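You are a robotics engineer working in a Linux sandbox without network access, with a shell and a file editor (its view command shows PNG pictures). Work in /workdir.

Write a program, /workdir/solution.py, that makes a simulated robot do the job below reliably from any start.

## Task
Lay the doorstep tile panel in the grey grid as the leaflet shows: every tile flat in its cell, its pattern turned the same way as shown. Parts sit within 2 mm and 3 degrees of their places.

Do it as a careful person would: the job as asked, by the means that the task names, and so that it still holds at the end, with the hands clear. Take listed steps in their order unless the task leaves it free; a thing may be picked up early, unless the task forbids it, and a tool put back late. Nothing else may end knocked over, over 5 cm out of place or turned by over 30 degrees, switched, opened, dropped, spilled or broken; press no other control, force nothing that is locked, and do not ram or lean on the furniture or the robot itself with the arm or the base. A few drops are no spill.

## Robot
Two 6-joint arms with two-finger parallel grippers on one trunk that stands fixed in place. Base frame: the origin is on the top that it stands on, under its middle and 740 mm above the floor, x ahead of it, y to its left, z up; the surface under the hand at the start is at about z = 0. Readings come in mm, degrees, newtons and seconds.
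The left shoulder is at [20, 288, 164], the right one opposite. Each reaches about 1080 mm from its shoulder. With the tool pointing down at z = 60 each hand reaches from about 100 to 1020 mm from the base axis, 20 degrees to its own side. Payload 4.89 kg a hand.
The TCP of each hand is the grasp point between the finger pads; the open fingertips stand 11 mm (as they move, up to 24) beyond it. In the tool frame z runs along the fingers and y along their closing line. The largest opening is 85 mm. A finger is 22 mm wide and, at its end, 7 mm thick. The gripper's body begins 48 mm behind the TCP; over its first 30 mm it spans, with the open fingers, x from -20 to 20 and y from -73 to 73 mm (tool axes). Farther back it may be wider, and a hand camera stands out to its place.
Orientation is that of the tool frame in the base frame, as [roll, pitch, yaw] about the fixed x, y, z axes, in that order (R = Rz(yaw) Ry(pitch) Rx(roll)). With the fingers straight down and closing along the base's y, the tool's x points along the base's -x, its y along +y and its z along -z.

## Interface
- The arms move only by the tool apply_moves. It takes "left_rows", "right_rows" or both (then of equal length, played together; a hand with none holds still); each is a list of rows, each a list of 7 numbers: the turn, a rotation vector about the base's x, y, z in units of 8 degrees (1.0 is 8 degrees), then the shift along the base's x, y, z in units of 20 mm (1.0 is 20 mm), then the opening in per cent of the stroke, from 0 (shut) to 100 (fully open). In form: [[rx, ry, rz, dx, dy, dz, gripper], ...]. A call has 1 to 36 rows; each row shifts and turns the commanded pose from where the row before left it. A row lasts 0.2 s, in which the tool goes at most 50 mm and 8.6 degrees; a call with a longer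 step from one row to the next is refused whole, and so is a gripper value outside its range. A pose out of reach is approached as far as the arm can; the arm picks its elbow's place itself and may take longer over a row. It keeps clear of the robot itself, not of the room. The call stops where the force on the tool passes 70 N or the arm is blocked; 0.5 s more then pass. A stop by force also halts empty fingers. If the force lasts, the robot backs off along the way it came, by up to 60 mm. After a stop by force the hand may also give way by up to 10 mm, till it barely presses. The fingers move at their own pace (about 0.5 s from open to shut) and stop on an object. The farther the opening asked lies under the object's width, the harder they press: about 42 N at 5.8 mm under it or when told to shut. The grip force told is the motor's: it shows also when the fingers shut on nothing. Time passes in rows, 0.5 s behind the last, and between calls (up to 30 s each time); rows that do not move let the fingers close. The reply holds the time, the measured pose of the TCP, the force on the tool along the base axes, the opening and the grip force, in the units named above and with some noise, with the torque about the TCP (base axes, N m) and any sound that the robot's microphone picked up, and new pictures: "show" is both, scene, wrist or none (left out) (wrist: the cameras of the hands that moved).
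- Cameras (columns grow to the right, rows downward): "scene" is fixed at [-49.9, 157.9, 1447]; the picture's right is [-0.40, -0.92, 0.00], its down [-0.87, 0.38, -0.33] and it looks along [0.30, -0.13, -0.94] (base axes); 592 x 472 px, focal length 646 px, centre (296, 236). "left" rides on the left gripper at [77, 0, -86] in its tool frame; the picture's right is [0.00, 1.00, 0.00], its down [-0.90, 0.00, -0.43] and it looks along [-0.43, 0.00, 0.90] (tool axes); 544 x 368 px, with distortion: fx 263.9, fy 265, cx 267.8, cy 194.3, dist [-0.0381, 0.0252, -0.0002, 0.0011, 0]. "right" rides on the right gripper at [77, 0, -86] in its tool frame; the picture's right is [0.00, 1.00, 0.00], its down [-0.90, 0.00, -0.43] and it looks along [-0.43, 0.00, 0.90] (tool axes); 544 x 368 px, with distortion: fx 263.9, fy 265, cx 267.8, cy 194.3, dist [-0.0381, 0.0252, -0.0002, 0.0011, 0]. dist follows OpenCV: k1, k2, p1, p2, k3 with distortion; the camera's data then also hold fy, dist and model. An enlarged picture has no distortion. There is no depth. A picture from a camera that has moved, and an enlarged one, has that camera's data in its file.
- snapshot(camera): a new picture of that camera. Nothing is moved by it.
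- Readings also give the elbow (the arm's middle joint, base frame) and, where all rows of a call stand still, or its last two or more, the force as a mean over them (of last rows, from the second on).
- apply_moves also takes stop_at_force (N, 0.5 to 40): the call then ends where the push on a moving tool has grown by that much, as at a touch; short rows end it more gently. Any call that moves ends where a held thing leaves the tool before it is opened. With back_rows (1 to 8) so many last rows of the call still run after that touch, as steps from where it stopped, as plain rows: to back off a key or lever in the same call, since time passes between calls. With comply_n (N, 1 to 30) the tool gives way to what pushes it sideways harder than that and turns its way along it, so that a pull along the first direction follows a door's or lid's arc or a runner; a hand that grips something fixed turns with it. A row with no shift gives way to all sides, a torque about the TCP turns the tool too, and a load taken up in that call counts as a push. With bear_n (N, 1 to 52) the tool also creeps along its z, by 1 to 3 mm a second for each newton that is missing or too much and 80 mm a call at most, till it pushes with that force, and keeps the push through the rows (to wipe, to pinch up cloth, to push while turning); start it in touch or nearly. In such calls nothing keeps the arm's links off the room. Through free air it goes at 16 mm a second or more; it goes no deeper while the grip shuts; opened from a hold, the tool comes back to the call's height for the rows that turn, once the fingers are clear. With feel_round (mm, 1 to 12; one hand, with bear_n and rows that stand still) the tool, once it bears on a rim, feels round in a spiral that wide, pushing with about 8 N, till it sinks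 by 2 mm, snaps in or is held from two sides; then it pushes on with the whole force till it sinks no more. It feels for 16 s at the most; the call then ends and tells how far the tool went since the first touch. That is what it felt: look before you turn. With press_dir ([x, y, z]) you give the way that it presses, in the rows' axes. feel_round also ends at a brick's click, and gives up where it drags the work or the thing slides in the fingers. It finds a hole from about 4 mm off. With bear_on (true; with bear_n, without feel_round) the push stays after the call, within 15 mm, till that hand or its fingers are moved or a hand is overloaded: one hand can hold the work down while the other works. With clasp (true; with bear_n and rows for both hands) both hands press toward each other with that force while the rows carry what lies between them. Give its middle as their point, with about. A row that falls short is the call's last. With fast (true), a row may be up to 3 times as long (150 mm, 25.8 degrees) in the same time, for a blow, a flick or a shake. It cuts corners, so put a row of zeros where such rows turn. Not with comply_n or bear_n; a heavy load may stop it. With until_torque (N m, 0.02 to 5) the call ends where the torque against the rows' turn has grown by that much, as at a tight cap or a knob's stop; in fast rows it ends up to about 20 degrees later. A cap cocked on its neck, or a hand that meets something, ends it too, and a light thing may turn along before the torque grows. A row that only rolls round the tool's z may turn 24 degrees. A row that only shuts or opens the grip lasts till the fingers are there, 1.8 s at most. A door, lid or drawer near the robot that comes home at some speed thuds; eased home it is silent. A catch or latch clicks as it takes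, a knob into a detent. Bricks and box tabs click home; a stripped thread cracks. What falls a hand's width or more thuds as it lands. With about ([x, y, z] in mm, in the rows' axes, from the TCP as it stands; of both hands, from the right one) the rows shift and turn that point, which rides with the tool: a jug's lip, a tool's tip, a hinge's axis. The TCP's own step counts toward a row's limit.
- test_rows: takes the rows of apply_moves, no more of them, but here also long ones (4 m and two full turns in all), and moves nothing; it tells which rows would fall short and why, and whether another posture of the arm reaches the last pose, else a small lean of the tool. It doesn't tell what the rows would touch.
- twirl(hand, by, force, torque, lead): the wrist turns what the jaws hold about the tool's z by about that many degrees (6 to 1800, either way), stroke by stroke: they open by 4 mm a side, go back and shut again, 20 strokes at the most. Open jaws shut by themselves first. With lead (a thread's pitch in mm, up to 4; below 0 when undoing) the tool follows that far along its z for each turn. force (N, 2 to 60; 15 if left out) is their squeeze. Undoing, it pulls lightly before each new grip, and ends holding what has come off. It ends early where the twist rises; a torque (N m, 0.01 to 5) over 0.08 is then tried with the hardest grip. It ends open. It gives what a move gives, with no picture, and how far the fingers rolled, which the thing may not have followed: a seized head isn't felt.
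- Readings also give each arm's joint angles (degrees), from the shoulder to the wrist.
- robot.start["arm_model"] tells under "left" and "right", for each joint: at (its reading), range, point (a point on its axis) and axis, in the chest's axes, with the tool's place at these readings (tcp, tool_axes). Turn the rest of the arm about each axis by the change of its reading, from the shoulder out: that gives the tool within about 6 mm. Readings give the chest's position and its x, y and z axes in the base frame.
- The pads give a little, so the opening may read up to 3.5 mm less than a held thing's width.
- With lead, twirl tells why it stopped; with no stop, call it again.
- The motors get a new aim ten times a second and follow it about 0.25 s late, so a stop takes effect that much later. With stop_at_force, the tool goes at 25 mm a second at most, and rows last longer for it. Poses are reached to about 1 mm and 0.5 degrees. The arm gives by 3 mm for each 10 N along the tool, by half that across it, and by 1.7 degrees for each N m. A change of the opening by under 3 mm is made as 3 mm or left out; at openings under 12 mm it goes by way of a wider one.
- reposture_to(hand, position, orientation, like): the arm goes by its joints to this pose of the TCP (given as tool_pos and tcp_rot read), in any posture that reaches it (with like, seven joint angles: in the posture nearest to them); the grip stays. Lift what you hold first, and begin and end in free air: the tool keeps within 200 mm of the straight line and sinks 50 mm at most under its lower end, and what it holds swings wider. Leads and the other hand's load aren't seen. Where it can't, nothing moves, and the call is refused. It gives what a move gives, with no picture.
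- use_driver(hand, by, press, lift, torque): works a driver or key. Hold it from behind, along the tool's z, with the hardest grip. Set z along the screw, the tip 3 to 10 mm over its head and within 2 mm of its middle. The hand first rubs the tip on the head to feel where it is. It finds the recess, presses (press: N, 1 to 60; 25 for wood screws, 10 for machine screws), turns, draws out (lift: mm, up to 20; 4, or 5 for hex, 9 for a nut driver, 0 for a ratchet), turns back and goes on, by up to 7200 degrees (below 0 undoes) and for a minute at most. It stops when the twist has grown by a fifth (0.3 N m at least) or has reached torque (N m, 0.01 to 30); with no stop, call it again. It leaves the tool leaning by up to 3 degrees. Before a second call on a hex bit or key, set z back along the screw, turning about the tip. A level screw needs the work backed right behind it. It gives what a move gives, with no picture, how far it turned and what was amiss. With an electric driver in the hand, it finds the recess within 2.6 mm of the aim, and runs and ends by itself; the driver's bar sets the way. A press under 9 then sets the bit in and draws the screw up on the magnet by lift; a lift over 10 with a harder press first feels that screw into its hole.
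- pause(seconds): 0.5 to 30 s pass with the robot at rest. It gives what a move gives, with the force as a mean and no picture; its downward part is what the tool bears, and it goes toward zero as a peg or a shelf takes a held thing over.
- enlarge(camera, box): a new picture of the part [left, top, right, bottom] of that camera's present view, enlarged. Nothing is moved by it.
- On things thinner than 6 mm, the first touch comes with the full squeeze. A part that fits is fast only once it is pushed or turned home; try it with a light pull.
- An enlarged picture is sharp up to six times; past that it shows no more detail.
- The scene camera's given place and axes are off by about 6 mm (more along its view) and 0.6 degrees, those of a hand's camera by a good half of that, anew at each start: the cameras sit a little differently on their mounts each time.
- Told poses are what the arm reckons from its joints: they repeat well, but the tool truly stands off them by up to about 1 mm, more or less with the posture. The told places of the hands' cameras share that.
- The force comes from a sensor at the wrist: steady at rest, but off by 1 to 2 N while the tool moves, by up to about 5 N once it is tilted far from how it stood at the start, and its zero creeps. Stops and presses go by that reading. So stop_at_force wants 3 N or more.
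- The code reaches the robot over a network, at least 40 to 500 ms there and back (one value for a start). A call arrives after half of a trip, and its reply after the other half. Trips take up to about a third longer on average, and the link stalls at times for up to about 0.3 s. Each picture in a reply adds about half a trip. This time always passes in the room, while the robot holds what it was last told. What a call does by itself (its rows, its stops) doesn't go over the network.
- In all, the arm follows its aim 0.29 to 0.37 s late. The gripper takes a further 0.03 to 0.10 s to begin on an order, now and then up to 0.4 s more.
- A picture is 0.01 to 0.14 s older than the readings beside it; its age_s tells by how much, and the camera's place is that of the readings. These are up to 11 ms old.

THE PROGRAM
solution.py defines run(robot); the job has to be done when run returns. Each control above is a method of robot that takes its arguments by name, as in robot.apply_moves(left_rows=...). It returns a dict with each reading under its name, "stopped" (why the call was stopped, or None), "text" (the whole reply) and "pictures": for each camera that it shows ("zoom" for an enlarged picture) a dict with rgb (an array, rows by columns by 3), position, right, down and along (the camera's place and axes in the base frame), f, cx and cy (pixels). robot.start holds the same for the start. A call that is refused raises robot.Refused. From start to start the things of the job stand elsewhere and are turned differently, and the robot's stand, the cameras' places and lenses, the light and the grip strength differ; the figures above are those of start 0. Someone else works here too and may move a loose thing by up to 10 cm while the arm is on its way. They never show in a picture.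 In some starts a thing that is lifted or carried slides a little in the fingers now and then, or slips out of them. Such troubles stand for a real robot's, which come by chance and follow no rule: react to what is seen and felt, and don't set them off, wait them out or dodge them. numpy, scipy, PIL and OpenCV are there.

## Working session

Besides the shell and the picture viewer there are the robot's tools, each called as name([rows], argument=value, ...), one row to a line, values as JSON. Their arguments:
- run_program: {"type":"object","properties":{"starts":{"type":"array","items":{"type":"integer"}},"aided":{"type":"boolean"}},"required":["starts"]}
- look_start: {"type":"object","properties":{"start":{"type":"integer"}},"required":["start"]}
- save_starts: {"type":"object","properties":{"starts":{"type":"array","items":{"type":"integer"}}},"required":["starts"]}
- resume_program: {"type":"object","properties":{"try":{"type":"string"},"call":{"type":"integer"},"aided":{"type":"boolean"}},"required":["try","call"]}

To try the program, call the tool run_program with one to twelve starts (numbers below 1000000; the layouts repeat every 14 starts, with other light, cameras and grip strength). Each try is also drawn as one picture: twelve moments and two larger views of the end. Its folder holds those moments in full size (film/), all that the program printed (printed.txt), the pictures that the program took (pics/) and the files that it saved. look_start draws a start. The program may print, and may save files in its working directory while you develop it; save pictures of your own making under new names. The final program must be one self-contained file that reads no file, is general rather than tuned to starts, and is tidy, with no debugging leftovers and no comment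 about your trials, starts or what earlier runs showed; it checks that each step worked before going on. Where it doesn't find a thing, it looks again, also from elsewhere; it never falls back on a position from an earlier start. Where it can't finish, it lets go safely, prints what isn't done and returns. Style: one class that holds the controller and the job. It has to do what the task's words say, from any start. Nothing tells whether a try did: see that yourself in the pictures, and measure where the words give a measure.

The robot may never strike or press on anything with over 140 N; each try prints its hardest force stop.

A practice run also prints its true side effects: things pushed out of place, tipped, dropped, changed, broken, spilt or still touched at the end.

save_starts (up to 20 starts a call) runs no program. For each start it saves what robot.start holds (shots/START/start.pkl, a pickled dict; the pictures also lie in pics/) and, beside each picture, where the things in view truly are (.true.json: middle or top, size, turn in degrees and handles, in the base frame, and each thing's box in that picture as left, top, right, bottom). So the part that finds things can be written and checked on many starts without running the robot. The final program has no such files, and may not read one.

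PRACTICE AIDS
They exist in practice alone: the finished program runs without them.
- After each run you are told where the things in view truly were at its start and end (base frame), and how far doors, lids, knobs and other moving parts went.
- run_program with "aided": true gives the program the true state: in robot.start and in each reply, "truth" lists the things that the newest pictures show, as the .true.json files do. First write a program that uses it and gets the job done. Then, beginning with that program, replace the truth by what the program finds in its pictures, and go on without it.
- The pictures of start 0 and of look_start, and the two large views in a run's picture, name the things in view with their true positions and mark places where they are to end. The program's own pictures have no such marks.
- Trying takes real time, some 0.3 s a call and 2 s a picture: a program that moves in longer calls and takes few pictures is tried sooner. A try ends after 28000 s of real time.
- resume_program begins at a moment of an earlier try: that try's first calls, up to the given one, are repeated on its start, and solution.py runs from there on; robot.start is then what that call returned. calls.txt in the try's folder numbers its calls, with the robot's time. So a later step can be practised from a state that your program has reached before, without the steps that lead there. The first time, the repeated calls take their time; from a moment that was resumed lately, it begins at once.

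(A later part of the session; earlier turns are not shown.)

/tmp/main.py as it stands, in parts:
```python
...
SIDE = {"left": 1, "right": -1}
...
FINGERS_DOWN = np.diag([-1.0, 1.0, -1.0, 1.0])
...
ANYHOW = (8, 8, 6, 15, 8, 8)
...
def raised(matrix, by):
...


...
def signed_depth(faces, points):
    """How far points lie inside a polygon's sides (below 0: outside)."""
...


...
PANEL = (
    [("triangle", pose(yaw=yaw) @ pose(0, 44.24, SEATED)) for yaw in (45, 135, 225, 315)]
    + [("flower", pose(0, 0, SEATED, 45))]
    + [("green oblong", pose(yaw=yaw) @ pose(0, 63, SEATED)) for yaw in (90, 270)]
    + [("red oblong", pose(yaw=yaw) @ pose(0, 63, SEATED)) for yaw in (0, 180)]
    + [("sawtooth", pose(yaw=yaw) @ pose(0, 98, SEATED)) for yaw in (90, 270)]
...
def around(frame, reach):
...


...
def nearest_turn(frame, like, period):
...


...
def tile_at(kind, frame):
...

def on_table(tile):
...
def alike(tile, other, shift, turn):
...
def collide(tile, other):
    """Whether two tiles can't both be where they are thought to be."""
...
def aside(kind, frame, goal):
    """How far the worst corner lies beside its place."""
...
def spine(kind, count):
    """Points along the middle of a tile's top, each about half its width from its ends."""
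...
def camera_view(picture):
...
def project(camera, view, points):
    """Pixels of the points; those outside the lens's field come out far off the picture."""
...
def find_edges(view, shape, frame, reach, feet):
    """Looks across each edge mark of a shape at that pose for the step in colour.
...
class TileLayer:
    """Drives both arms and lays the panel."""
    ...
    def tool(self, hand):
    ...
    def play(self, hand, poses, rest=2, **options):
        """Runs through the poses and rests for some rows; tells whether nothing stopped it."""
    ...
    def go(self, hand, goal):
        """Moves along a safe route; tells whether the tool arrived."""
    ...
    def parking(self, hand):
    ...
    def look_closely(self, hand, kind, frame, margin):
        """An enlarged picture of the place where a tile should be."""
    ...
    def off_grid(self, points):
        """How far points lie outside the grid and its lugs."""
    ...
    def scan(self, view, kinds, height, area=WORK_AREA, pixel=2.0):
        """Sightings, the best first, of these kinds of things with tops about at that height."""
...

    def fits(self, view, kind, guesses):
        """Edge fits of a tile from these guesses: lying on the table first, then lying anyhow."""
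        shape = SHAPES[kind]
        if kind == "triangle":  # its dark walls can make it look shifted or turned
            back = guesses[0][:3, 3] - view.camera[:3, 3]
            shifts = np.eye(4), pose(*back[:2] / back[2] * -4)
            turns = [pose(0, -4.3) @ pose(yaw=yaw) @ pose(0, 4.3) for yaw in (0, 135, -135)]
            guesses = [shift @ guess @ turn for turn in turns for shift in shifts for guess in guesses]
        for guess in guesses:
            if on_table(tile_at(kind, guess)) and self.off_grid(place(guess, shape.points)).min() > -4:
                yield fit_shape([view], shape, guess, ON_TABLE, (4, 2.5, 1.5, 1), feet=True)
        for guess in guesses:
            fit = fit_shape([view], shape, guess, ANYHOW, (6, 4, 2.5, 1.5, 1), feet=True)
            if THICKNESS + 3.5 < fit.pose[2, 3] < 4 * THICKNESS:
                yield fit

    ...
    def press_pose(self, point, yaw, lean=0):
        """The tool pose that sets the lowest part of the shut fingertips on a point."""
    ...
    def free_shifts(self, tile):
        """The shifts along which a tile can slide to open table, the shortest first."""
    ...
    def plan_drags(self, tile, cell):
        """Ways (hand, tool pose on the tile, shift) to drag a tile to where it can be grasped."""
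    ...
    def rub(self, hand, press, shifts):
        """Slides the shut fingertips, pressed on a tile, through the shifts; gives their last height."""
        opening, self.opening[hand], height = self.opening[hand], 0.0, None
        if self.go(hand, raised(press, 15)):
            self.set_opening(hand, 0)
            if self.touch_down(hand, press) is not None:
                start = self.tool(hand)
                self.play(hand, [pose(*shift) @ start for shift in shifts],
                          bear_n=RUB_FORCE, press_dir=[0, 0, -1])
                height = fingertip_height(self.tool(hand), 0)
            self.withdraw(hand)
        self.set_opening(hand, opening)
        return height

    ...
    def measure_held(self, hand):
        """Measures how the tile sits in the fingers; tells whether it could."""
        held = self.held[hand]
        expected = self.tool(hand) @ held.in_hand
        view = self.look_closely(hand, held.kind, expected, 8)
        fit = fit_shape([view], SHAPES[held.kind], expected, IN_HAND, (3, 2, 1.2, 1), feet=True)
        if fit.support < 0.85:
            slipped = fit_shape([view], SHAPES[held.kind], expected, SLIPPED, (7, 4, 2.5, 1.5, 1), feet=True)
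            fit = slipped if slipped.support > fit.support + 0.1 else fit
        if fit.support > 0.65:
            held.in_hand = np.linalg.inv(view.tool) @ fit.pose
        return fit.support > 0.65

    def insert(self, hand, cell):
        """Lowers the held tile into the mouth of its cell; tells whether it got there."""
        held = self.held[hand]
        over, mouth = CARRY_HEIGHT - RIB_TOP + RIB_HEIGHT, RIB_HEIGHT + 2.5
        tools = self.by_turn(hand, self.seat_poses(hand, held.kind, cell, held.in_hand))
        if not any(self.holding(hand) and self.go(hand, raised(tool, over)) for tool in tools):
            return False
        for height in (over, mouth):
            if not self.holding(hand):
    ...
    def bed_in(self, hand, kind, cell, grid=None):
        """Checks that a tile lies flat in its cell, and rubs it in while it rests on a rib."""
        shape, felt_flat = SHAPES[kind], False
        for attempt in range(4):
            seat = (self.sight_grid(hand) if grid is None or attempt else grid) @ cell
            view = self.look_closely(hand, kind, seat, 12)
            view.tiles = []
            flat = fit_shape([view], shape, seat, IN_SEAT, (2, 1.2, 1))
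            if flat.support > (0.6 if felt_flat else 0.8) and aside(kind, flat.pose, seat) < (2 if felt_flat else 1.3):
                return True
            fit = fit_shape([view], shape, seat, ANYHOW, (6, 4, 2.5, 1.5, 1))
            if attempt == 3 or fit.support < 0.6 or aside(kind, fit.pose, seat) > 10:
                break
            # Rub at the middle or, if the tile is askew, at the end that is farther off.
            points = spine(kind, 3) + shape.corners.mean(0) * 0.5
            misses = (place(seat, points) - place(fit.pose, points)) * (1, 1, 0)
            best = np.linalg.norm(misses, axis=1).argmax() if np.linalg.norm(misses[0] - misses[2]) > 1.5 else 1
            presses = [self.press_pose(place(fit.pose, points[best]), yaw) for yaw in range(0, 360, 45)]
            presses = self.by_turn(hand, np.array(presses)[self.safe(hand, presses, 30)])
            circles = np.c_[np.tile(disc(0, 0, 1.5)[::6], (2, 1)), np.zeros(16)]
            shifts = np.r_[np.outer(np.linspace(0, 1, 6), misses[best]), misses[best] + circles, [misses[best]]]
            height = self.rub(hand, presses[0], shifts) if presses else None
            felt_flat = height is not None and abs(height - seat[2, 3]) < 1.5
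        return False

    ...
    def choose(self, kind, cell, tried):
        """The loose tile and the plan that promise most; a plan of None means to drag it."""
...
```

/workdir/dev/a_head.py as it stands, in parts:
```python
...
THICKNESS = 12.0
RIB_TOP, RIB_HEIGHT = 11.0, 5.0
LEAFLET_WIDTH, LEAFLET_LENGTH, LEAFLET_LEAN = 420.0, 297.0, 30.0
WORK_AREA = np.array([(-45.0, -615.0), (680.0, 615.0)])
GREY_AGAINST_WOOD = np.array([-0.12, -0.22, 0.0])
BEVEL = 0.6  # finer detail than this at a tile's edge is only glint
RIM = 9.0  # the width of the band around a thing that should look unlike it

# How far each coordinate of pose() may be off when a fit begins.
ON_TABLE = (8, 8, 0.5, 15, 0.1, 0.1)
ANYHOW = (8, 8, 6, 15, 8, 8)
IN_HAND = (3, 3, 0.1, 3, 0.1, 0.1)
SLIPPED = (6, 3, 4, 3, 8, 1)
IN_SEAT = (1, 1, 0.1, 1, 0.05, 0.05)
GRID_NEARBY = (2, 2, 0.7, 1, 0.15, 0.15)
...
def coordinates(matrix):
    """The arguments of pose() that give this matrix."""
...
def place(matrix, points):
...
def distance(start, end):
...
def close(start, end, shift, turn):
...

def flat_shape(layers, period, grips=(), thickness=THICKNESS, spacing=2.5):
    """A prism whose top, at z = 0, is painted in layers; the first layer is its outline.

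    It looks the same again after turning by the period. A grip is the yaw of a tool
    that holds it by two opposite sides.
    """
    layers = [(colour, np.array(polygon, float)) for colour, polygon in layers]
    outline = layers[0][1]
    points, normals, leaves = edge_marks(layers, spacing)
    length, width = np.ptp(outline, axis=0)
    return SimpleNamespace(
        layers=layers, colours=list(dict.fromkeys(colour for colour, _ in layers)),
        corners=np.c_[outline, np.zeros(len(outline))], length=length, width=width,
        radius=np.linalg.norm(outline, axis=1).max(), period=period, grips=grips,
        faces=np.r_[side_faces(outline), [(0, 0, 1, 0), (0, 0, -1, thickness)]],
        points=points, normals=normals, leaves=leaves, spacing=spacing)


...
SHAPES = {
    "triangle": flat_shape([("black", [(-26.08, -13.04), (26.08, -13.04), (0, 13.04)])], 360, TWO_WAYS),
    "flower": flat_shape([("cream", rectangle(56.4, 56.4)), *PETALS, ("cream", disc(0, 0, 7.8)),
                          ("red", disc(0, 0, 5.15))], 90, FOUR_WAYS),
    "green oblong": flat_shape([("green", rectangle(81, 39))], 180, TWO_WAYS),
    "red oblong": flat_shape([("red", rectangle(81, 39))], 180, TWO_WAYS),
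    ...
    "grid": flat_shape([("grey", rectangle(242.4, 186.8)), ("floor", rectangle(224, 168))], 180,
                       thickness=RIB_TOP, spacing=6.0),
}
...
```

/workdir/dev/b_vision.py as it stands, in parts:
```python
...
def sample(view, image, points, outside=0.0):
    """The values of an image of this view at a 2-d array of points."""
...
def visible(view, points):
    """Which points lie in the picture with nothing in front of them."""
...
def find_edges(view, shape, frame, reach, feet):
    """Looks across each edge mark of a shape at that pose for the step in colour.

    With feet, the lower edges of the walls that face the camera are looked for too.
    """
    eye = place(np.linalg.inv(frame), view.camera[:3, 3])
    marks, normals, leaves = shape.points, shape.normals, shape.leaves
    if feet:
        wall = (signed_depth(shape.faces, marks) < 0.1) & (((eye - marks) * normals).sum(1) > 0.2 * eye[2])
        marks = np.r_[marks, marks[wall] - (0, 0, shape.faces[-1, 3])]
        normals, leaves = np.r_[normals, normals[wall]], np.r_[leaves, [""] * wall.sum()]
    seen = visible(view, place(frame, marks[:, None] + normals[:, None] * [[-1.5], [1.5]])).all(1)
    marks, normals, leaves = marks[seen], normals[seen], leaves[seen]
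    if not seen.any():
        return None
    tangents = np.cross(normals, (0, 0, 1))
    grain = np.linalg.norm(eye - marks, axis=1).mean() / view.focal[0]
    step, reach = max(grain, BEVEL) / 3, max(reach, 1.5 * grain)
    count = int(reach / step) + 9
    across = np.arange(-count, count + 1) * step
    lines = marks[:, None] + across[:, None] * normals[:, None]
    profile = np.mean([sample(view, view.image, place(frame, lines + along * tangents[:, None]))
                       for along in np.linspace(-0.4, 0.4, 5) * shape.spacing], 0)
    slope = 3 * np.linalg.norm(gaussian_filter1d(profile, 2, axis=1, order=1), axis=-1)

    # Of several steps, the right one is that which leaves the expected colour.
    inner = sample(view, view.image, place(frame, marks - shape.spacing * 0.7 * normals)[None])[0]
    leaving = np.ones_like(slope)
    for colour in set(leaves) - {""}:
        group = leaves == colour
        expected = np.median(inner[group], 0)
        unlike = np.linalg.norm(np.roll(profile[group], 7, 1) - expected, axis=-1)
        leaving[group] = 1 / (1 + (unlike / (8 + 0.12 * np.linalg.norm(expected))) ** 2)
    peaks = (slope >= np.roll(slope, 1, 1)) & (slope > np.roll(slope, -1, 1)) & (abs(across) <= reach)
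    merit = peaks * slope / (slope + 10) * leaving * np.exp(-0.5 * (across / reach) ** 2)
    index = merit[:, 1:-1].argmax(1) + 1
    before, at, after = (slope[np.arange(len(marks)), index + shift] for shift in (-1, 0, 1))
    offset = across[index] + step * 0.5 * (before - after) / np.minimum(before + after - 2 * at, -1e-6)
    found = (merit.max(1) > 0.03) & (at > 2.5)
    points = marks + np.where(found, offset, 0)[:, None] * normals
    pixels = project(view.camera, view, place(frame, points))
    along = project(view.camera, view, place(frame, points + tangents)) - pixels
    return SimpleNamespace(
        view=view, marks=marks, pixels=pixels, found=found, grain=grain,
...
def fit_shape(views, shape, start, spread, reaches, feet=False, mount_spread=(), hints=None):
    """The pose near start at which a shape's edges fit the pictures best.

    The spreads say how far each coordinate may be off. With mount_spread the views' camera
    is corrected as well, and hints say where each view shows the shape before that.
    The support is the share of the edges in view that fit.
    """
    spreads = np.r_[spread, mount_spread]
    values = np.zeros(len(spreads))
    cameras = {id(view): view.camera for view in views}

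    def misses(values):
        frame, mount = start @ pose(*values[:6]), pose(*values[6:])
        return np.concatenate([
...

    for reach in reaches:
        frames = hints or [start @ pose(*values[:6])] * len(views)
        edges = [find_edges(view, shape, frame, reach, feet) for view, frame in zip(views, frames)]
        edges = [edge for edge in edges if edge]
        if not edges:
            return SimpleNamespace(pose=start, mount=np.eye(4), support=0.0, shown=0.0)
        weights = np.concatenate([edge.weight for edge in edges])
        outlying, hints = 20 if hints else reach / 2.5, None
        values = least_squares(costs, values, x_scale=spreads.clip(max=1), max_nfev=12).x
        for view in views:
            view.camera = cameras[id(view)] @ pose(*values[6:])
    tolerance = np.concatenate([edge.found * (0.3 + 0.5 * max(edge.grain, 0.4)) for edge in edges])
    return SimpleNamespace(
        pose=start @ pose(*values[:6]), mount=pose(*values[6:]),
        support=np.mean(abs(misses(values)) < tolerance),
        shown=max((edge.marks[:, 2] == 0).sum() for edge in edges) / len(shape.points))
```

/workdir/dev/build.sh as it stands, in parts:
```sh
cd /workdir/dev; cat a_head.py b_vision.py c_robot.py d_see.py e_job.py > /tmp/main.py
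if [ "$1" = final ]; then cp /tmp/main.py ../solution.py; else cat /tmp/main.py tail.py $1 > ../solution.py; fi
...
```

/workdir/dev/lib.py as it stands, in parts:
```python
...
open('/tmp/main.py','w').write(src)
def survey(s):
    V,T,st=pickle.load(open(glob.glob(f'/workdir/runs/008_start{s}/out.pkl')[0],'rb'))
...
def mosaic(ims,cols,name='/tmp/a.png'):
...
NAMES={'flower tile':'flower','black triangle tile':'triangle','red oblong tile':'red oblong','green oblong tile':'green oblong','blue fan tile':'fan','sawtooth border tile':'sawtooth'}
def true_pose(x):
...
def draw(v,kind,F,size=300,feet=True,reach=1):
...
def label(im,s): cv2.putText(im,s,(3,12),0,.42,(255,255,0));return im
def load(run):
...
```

```bash
cd /workdir/dev; python3 - <<'E'
def sub(f,a,b,n=1):
    s=open(f).read(); assert s.count(a)>=1,(f,a); open(f,'w').write(s.replace(a,b,n))
def between(f,a,b,new):
    s=open(f).read(); i=s.index(a); j=s.index(b,i); open(f,'w').write(s[:i]+new+s[j:])
h='a_head.py'
sub(h,'(-45.0, -615.0), (680.0, 615.0)','(-75.0, -625.0), (680.0, 625.0)')
sub(h,'SLIPPED = (6, 3, 4, 3, 8, 1)\n','')
sub(h,'ON_TABLE = (8, 8, 0.5, 15, 0.1, 0.1)','ON_TABLE = (8, 8, 0.2, 15, 0.1, 0.1)')
b='b_vision.py'
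between(b,'    # Of several steps, the right one','    index = merit','''    # Of several steps, the right one is that which leaves the colour found farther in. Gloss varies
    # over a tile, so the colour of the whole and that of the neighbourhood both count.
    inner = sample(view, view.image, place(frame, marks - shape.spacing * 0.7 * normals)[None])[0]
    leaving = np.ones_like(slope)
    for colour in set(leaves) - {""}:
        group = leaves == colour
        nearby = np.linalg.norm(marks[group, None] - marks[group], axis=-1).argsort(1)[:, :7]
        expected = np.stack([np.median(inner[group], 0) + 0 * inner[group], np.median(inner[group][nearby], 1)])
        unlike = np.linalg.norm(np.roll(profile[group], 7, 1) - expected[:, :, None], axis=-1)
        unlike /= 8 + 0.12 * np.linalg.norm(expected, axis=-1, keepdims=True)
        leaving[group] = 1 / (1 + unlike.min(0) ** 2)
    peaks = (slope >= np.roll(slope, 1, 1)) & (slope > np.roll(slope, -1, 1)) & (abs(across) <= reach)
    merit = peaks * slope / (slope + 10) * leaving * np.exp(-0.5 * (across / reach) ** 2)
''')
E
cat > /tmp/x.py <<'E'
exec(open('/workdir/dev/lib.py').read())
import collections
R=collections.defaultdict(list)
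for run in ('010_start14','010_start19','010_start17','010_start23'):
    V,F,S=load(run);done=set()
    for i,(vs,kind,st,P,sup,cams) in enumerate(F):
        if kind!='triangle' or vs[0] in done: continue
        v=V[vs[0]]
        T=[true_pose(x)[1] for x in v.truth or [] if x['name']=='black triangle tile']
        ok=[t for t in T if distance(t,P)<7 and close(t,P,7,8)]
        d=coordinates(np.linalg.inv(st)@P)
        if abs(d[4:]).max()>.5: continue
        held=st[2,3]>22;seat=16<st[2,3]<22
        if not ok and sup<0.55: continue
        if ok: done.add(vs[0])
        if seat: v.tiles=[]
        f=fit_shape([v],SHAPES[kind],P if not(held or seat) else st,IN_HAND if held else IN_SEAT if seat else ON_TABLE,(3,2,1.2,1),feet=not seat)
        far=distance(v.camera,P)>300
        R[('held' if held else 'seat' if seat else 'far' if far else 'near'),bool(ok)].append((round(sup,2),round(f.support,2)))
for k in sorted(R): a=np.array(R[k]);print(k,len(a),'old',np.percentile(a[:,0],[0,10,50,90,100]),'new',np.percentile(a[:,1],[0,10,50,90,100]))
E
python3 /tmp/x.py
```

```text
('far', False) 7 old [0.56 0.56 0.58 0.58 0.59] new [0.58 0.58 0.61 0.62 0.62]
('far', True) 30 old [0.55 0.62 0.8  0.98 1.  ] new [0.   0.61 0.78 0.97 1.  ]
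('held', True) 27 old [0.67 0.84 0.93 0.98 1.  ] new [0.69 0.82 0.91 0.98 1.  ]
('near', True) 43 old [0.69 0.71 0.93 1.   1.  ] new [0.67 0.74 0.93 1.   1.  ]
('seat', True) 14 old [0.78 0.83 0.95 1.   1.  ] new [0.84 0.88 0.99 1.   1.  ]
```

```bash
cd /workdir/dev; cat > /tmp/x.py <<'E'
exec(open('/workdir/dev/lib.py').read())
out=[];data=[]
for run in ('010_start14','010_start19','010_start17','010_start23'):
    V,F,S=load(run);done=set()
    for i,(vs,kind,st,P,sup,cams) in enumerate(F):
        if kind!='triangle' or vs[0] in done: continue
        v=V.V[vs[0]]
        T=[true_pose(x)[1] for x in v.truth or [] if x['name']=='black triangle tile']
        ok=[t for t in T if distance(t,P)<5 and close(t,P,5,5)]
        d=coordinates(np.linalg.inv(st)@P)
        if abs(d[4:]).max()>.5: continue
        if not ok and sup<0.5: continue
        if ok: done.add(vs[0])
        held=st[2,3]>22;seat=16<st[2,3]<22
        v=V[vs[0]]
        if seat: v.tiles=[]
        tag='held' if held else 'seat' if seat else 'far' if distance(v.camera,P)>300 else 'near'
        v.image=v.image.astype(np.uint8);v.truth=None
        data.append((tag,bool(ok),v,P if not(held or seat) else st));v=SimpleNamespace(**vars(v));v.image=v.image.astype(np.float32)
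        if ok:
            f=fit_shape([v],SHAPES[kind],data[-1][3],IN_HAND if held else IN_SEAT if seat else ON_TABLE,(3,2,1.2,1),feet=not seat)
            if f.support<0.8: out.append((f.support,label(draw(v,kind,f.pose,400,feet=not seat),f'{run[-2:]} #{i} {tag} {f.support:.2f}')))
pickle.dump(data,open('/tmp/tri.pkl','wb'))
out.sort(key=lambda x:x[0]);print(len(out),len(data))
mosaic([x[1] for x in out[:16:2]],4)
E
python3 /tmp/x.py
```

```text
27 151
```

View /tmp/a.png

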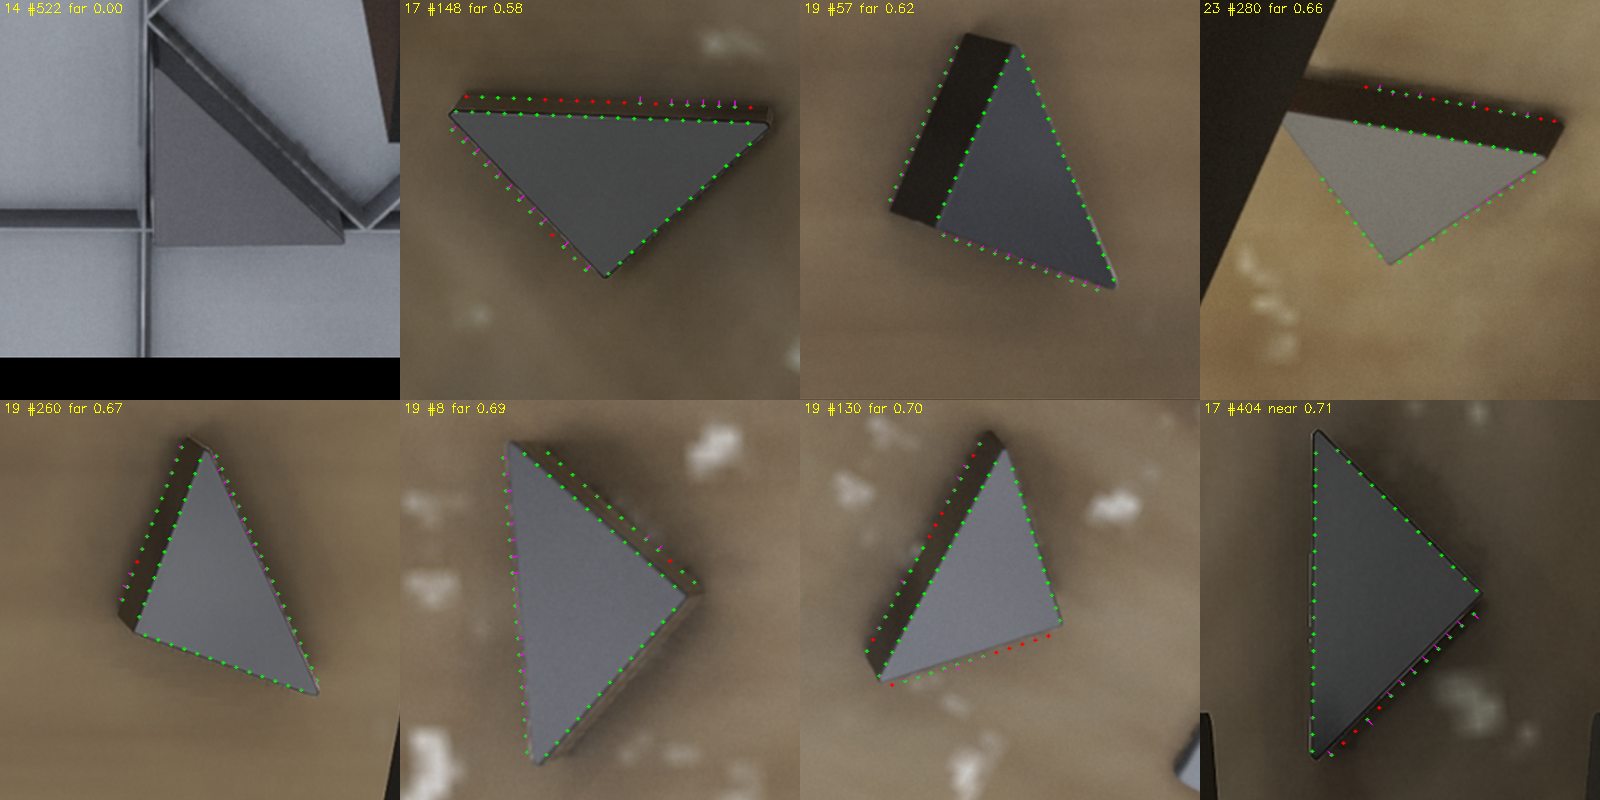

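```bash
cd /workdir/dev; cat > /tmp/x.py <<'E'
exec(open('/workdir/dev/lib.py').read())
import collections
R=collections.defaultdict(list)
for run in ('010_start14','010_start19','010_start17','010_start23'):
    V,F,S=load(run);done=set()
    for i,(vs,kind,st,P,sup,cams) in enumerate(F):
        if kind=='grid' or vs[0] in done or sup<.65: continue
        v=V.V[vs[0]]
        if not [x for x in v.truth or [] if x['name'] in NAMES and true_pose(x)[0]==kind and distance(true_pose(x)[1],P)<6]: continue
        d=coordinates(np.linalg.inv(st)@P)
        if abs(d[4:]).max()>.5: continue
        done.add(vs[0]);held=st[2,3]>22;seat=16<st[2,3]<22
        v=V[vs[0]]
        if seat: v.tiles=[]
        tag='held' if held else 'seat' if seat else 'far' if distance(v.camera,P)>300 else 'near'
        # slide along the ray to the nominal height
        eye=v.camera[:3,3];z=st[2,3] if held or seat else 12.4
        Q=P.copy();Q[:3,3]=eye+(P[:3,3]-eye)*(eye[2]-z)/(eye[2]-P[2,3])
        sh=SHAPES[kind];e=find_edges(v,sh,Q,1.5,False)
        if e is None: continue
        m=((project(v.camera,v,place(Q,e.marks))-e.pixels)*e.across).sum(1)
        idx=[np.argmin(np.linalg.norm(sh.points-p,axis=1)) for p in e.marks];n=sh.normals[idx]
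        nn=((project(v.camera,v,place(Q,e.marks+n))-project(v.camera,v,place(Q,e.marks)))*e.across).sum(1)
        off=-m/nn;outl=signed_depth(sh.faces,e.marks)<.1
        A=np.c_[n[:,:2],np.cross(e.marks,n)[:,2],outl][e.found];y=off[e.found]
        if np.linalg.matrix_rank(A)<4: continue
        r=least_squares(lambda x:A@x-y,np.zeros(4),loss='cauchy',f_scale=.3)
        R[kind,tag].append(r.x[3])
for k in sorted(R): print(k,len(R[k]),np.percentile(R[k],[10,50,90]))
E
python3 /tmp/x.py
```

```text
('fan', 'far') 16 [-0.13 -0.09 -0.04]
('flower', 'far') 5 [-0.08 -0.04 -0.02]
('flower', 'held') 4 [-0.15 -0.06 -0.02]
('flower', 'near') 2 [-0.07 -0.02  0.03]
('flower', 'seat') 2 [-0.14 -0.09 -0.04]
('green oblong', 'far') 8 [-0.33 -0.1  -0.04]
('green oblong', 'held') 4 [-0.12 -0.05  0.02]
('green oblong', 'near') 2 [0.03 0.05 0.07]
('green oblong', 'seat') 2 [-0.13 -0.13 -0.13]
('red oblong', 'far') 8 [-0.32 -0.16 -0.03]
('sawtooth', 'far') 10 [-0.23 -0.08  0.03]
('triangle', 'far') 23 [-0.35 -0.2   0.08]
('triangle', 'held') 27 [-0.28 -0.13  0.11]
('triangle', 'near') 43 [-0.39 -0.2  -0.02]
('triangle', 'seat') 14 [-0.21 -0.15 -0.09]
```

```bash
cd /workdir/dev; cat > ed.py <<'E'
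def sub(f,a,b,n=1):
    s=open(f).read(); assert s.count(a)>=1,(f,a); open(f,'w').write(s.replace(a,b,n))
def between(f,a,b,new):
    s=open(f).read(); i=s.index(a); j=s.index(b,i); open(f,'w').write(s[:i]+new+s[j:])
h,b,c,d,e='a_head.py','b_vision.py','c_robot.py','d_see.py','e_job.py'
E
python3 - <<'E'
exec(open('ed.py').read())
sub(h,'BEVEL = 0.6  # finer detail than this at a tile\'s edge is only glint\n','''BEVEL = 0.2  # by so much a tile's flat top is smaller than its outline
GLINT = 0.6  # finer detail than this along an edge is only glint
''')
sub(h,'thickness=THICKNESS, spacing=2.5):','thickness=THICKNESS, spacing=2.5, bevel=BEVEL):')
sub(h,'points=points, normals=normals, leaves=leaves, spacing=spacing)','points=points, normals=normals, leaves=leaves, spacing=spacing, bevel=bevel)')
sub(h,'thickness=RIB_TOP, spacing=6.0)','thickness=RIB_TOP, spacing=6.0, bevel=0.0)')
between(b,'    marks, normals, leaves = shape.points','    seen = visible(view, place(frame, marks[','''    normals, leaves = shape.normals, shape.leaves
    outline = signed_depth(shape.faces, shape.points) < 0.1
    marks = shape.points - shape.bevel * normals * outline[:, None]
    if feet:
        wall = outline & (((eye - marks) * normals).sum(1) > 0.2 * eye[2])
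        marks = np.r_[marks, shape.points[wall] - (0, 0, shape.faces[-1, 3])]
        normals, leaves = np.r_[normals, normals[wall]], np.r_[leaves, [""] * wall.sum()]
''')
sub(b,'max(grain, BEVEL)','max(grain, GLINT)')
sub(b,'20 if hints else reach / 2.5','20 if hints else max(reach / 2.5, 0.7)')
between(b,'    tolerance = np.concatenate','        shown=','''    tolerance = np.concatenate([edge.found * (0.3 + 0.5 * max(edge.grain, GLINT)) for edge in edges])
    top = np.concatenate([edge.marks[:, 2] == 0 for edge in edges])
    return SimpleNamespace(
        pose=start @ pose(*values[:6]), mount=pose(*values[6:]),
        support=(abs(misses(values)) < tolerance)[top].sum() / max(top.sum(), 1),
''')
sub(b,"The support is the share of the edges in view that fit.","The support is the share of the top's edges in view that fit.")
E
cat > /tmp/x.py <<'E'
exec(open('/workdir/dev/lib.py').read())
import collections
R=collections.defaultdict(list)
for tag,ok,v,P in pickle.load(open('/tmp/tri.pkl','rb')):
    v.image=v.image.astype(np.float32);held=tag=='held';seat=tag=='seat'
    f=fit_shape([v],SHAPES['triangle'],P,IN_HAND if held else IN_SEAT if seat else ON_TABLE,(3,2,1.2,1),feet=not seat)
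    R[tag,ok].append(f.support)
    if ok and not(held or seat):
        for turn in (135,-135):
            for sh in ((0,0),(3,0),(0,3),(-3,0),(0,-3)):
                Q=P@pose(0,-4.3)@pose(*sh,0,turn)@pose(0,4.3)
                f=fit_shape([v],SHAPES['triangle'],Q,ON_TABLE,(4,2.5,1.5,1),feet=True);R['turned',tag].append(f.support)
for k in R: a=np.array(R[k]);print(k,len(a),np.percentile(a,[0,3,10,50,90,97,100]))
E
python3 /tmp/x.py
```

```text
('far', True) 27 [0.   0.66 0.94 1.   1.   1.   1.  ]
('turned', 'far') 270 [0.13 0.18 0.29 0.58 0.69 0.73 0.82]
('far', False) 39 [0.4  0.4  0.44 0.62 1.   1.   1.  ]
('near', True) 43 [0.91 0.94 0.96 1.   1.   1.   1.  ]
('turned', 'near') 430 [0.11 0.22 0.29 0.6  0.71 0.73 0.84]
('held', True) 27 [0.89 0.9  0.9  0.97 1.   1.   1.  ]
('seat', True) 14 [0.87 0.88 0.89 1.   1.   1.   1.  ]
('seat', False) 1 [0.56 0.56 0.56 0.56 0.56 0.56 0.56]
```

```bash
cd /workdir/dev; python3 - <<'E'
exec(open('ed.py').read())
between(d,'    def fits(self','    def survey(','''    def best_fit(self, view, kind, guesses, spread):
        """The best fit of a tile's edges from these guesses."""
        if kind == "triangle":  # its dark walls can make it look shifted or turned
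            back = guesses[0][:3, 3] - view.camera[:3, 3]
            shifts = np.eye(4), pose(*back[:2] / back[2] * -4)
            turns = [pose(0, -4.3) @ pose(yaw=yaw) @ pose(0, 4.3) for yaw in (0, 135, -135)]
            guesses = [shift @ guess @ turn for turn in turns for shift in shifts for guess in guesses]
        fits = []
        for guess in guesses:
            fits.append(fit_shape([view], SHAPES[kind], guess, spread, (5, 3.5, 2.5, 1.5, 1), feet=True))
            if fits[-1].support > 0.92 and fits[-1].shown > 0.5:
                break
        return max(fits, key=lambda fit: fit.support * (fit.shown > 0.5))

    def triangulate(self, view, kind, guesses):
        """The pose of a tile that lies anyhow, from this view and one from a little aside; or None."""
        first = self.best_fit(view, kind, guesses, ANYHOW)
        across = view.tool[:2, 1] * 50
        if first.support < 0.7 or first.shown < 0.5 \\
                or not any(self.go(view.hand, pose(*side * across, 5) @ view.tool) for side in (1, -1)):
            return None
        other = self.look_closely(view.hand, kind, first.pose, 30)
        second = self.best_fit(other, kind, [first.pose, *guesses], ANYHOW)
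        second = nearest_turn(second.pose, first.pose, SHAPES[kind].period)
        fit = fit_shape([view, other], SHAPES[kind], first.pose, ANYHOW, (2, 2, 1.5, 1),
                        feet=True, hints=[first.pose, second])
        return fit.pose if fit.support > 0.75 else None

    def examine(self, hand, guess):
        """Measures the tile that should lie there and notes it; gives None if none is seen."""
        kind, shape, frame = guess.kind, SHAPES[guess.kind], None
        self.loose = [tile for tile in self.loose if tile is not guess]
        view = self.look_closely(hand, kind, guess.pose, 25)
        sightings = self.scan(view, [kind], guess.pose[2, 3], around(guess.pose, shape.radius + 45), 1.5)
        starts = [tile.pose for tile in sightings if distance(tile.pose, guess.pose) < shape.radius + 10]
        starts = starts[:2] + [guess.pose]
        if on_table(guess):
            fit = self.best_fit(view, kind, starts, ON_TABLE)
            if fit.support > 0.8 and fit.shown > 0.5:
                frame = fit.pose
        if frame is None and self.last_seen is not None:
            frame = self.triangulate(view, kind, starts)
        if frame is None:
            return None
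        tile = tile_at(kind, nearest_turn(frame, guess.pose, shape.period))
        if on_table(tile):
            eye = view.camera[:3, 3]
            spot = eye + (frame[:3, 3] - eye) * (eye[2] - THICKNESS) / (eye[2] - frame[2, 3])
            tile.pose = pose(*spot, coordinates(tile.pose)[3])
        impossible = on_table(tile) and self.off_grid(place(tile.pose, shape.points)).min() < -4
        if impossible or any(alike(tile, other, 5, 5) for other in self.laid):
            return None
        self.loose = [other for other in self.loose if not collide(tile, other)] + [tile]
        return tile

''')
between(e,'        if fit.support < 0.85:\n            slipped','    def insert(','''        if fit.support > 0.75:
            held.in_hand = np.linalg.inv(view.tool) @ fit.pose
        return fit.support > 0.75

''')
between(e,'            fit = fit_shape([view], shape, seat, ANYHOW','            presses = self.by_turn','''            if attempt == 3:
                break
            frame = self.triangulate(view, kind, [raised(seat, 3)])
            frame = raised(seat, 3) if frame is None else nearest_turn(frame, seat, shape.period)
            if aside(kind, frame, seat) > 12:
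                break
            # Rub at the middle or, if the tile is askew, at the end that is farther off.
            points = spine(kind, 3) + shape.corners.mean(0) / 2
            misses = (place(seat, points) - place(frame, points)) * (1, 1, 0)
            best = np.linalg.norm(misses, axis=1).argmax() if np.linalg.norm(misses[0] - misses[2]) > 1.5 else 1
            presses = [self.press_pose(place(frame, points[best]), yaw) for yaw in range(0, 360, 45)]
''')
sub(e,'''            felt_flat = height is not None and abs(height - seat[2, 3]) < 1.5
''','''            if height is None:
                break
            felt_flat = abs(height - seat[2, 3]) < 1.5
''')
sub(e,'''                self.play(hand, [pose(*shift) @ start for shift in shifts],
''','''                self.play(hand, [start] * 5 + [pose(*shift) @ start for shift in shifts],
''')
E
cat > plan_test.py <<'E'
exec(open('/workdir/dev/lib.py').read())
LAY=pickle.load(open('/tmp/layouts.pkl','rb'))
st=pickle.load(open('/workdir/shots/0/start.pkl','rb'))
GRIDS=pickle.load(open('/tmp/grids.pkl','rb'))
def setup(k):
    class R: start=st
    t=TileLayer(R);T=LAY[k]
    L=[x for x in T if x['name']=='leaflet'][0]
    t.leaflet=pose(*L['centre'][:2],0,L['yaw']+90)@pose(-90,0,0,0,-60)
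    t.reading=dict(t.reading)
    for o in SIDE:
        cc=coordinates(t.parking(o));t.reading[o+'_tool_pos']=cc[:3];t.reading[o+'_tcp_rot']=cc[:2:-1]
    t.site=GRIDS[k];t.grid={o:t.site for o in SIDE}
    t.loose=[tile_at(*true_pose(x)) for x in T if x['name'] in NAMES]
    return t
if __name__=='__main__':
  for k in map(int,sys.argv[1:]):
    t=setup(k);out=[]
    for kind,cell in PANEL:
        tile,plan=t.choose(kind,cell,[]);xy=tile.pose[:2,3].round().astype(int).tolist()
        if plan is None:
            t0=time.time();dr=next(t.plan_drags(tile,cell),None)
            out.append(f"{kind[:5]}{xy} DRAG "+(f"{dr[0]} {coordinates(dr[1]@FINGERS_DOWN)[3:5].round()} {dr[2][:2].round()}" if dr else f'NONE shifts={len(t.free_shifts(tile))}')+' %.0fs'%(time.time()-t0))
        elif not plan.direct: out.append(f"{kind[:5]}:{plan.way[2]}")
        t.loose=[o for o in t.loose if o is not tile]
    print(k,' | '.join(out),flush=True)
E
cat > /tmp/x.py <<'E'
exec(open('/workdir/dev/lib.py').read())
G={}
for k in range(14):
    st=pickle.load(open(f'/workdir/shots/{k}/start.pkl','rb'))
    import os
    if os.path.exists('/tmp/grids.pkl'): break
    v=camera_view(st['pictures']['scene']);v.camera=v.told;v.hand='left';v.blockers=np.array([[0,0,-500,1.]]);v.solids=[];v.tiles=[]
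    class R: start=st
    t=TileLayer(R);s=t.scan(v,['grid'],8,pixel=4.0)
    print(k,coordinates(s[0].pose)[:4] if s else None)
    if s: G[k]=raised(s[0].pose,3)
pickle.dump(G,open('/tmp/grids0.pkl','wb'))
E
python3 /tmp/x.py; ls /tmp/*.pkl; ls ../runs
```

```text
0 [301.  -1.   8.  90.]
1 [249. -45.   8. 153.]
2 [ 321. -105.    8.   90.]
3 [269.  31.   8.  90.]
4 [329. -93.   8.  90.]
5 [325.  43.   8.  90.]
6 [321. -89.   8.  90.]
7 [321.  83.   8.  90.]
8 None
9 [241.  27.   8.  90.]
10 [325.  -9.   8.  90.]
11 [321.  39.   8.  90.]
12 [265.  35.   8.  90.]
13 [321.  95.   8.  90.]
/tmp/X.pkl
/tmp/grids0.pkl
/tmp/layouts.pkl
/tmp/rows.pkl
/tmp/tri.pkl
002_start13
003_start13
004_start13
005_start13
006_start13
007_start0
008_start15
008_start16
008_start17
008_start18
008_start19
008_start20
008_start21
008_start22
008_start23
008_start24
008_start25
008_start26
009_start19
010_start14
010_start17
010_start19
010_start23
```

```bash
cd /workdir/dev; cat > /tmp/x.py <<'E'
exec(open('/workdir/dev/lib.py').read())
G={0:pose(320,-10,11,90),13:pose(320,90,11,90)}
for s in range(15,27):
    t,V,T=survey(s)
    for v in V:
        r=t.scan(v,['grid'],8,pixel=4.0)
        if r: p=r[0].pose;G[s%14]=pose(270 if p[0,3]<295 else 320,p[1,3],11,90);break
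print({k:G[k][:2,3].tolist() for k in sorted(G)})
pickle.dump(G,open('/tmp/grids.pkl','wb'));pickle.dump(G,open('grids.pkl','wb'))
E
python3 /tmp/x.py; cp /tmp/layouts.pkl .; (python3 plan_test.py 0 1 2 3 4 5 6 > /tmp/p1 & python3 plan_test.py 7 8 9 10 11 12 13 > /tmp/p2; wait); cat /tmp/p1 /tmp/p2
```

```text
{0: [320.0, -10.0], 1: [320.0, -9.0], 2: [320.0, -109.0], 3: [270.0, 107.0], 4: [320.0, -113.0], 5: [320.0, 103.0], 6: [320.0, -105.0], 7: [320.0, 99.0], 8: [320.0, 75.0], 9: [270.0, 107.0], 10: [320.0, -9.0], 11: [320.0, 71.0], 12: [270.0, 111.0], 13: [320.0, 90.0]}
0 trian:30 | trian:30 | green[85, 286] DRAG left [-90.  45.] [-34. -34.] 1s
1 red o:30 | sawto:15 | sawto:15 | fan[146, -321] DRAG right [45. 45.] [23.  6.] 0s
2 trian:15 | flowe:45 | green:30 | fan:30
3 trian:15 | trian:15 | trian:30 | green[194, 436] DRAG left [ 0. 45.] [93. 25.] 2s | sawto[142, -282] DRAG right [45. 30.] [46. 12.] 1s | fan:30
4 trian:30 | flowe:15 | red o:15 | sawto:15 | sawto:15 | fan:30
5 trian:15 | trian[325, 235] DRAG NONE shifts=0 0s | red o:15 | sawto:15 | fan:15 | fan[395, 218] DRAG NONE shifts=0 0s
6 trian:30 | flowe:15 | sawto:45 | fan:15 | fan[168, -373] DRAG NONE shifts=104 0s
7 trian:30 | trian[124, 507] DRAG NONE shifts=110 1s | green:15 | sawto:30 | fan:30
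8 trian:45 | trian[76, 308] DRAG NONE shifts=110 1s | sawto:15
9 trian:15 | trian:15 | trian[200, 214] DRAG NONE shifts=0 0s | red o[65, 293] DRAG left [-90.  45.] [ -0. -24.] 1s | fan:30 | fan[65, -299] DRAG NONE shifts=113 0s
10 flowe:15 | green:15 | red o:30 | sawto:45
11 green[247, 224] DRAG left [0. 0.] [ 0. 24.] 1s | red o:15 | sawto:30 | fan:15 | fan:15 | fan[392, 217] DRAG left [0. 0.] [23.  6.] 0s
12 trian:15 | trian:15 | trian[248, 221] DRAG NONE shifts=0 0s | red o[186, -380] DRAG right [ 0. 45.] [ 46. -12.] 1s | sawto:30 | fan:15
13 trian:15 | trian[126, 15] DRAG left [ 0. 15.] [23.  6.] 1s | red o:15 | sawto:15 | sawto:30 | fan:15
```

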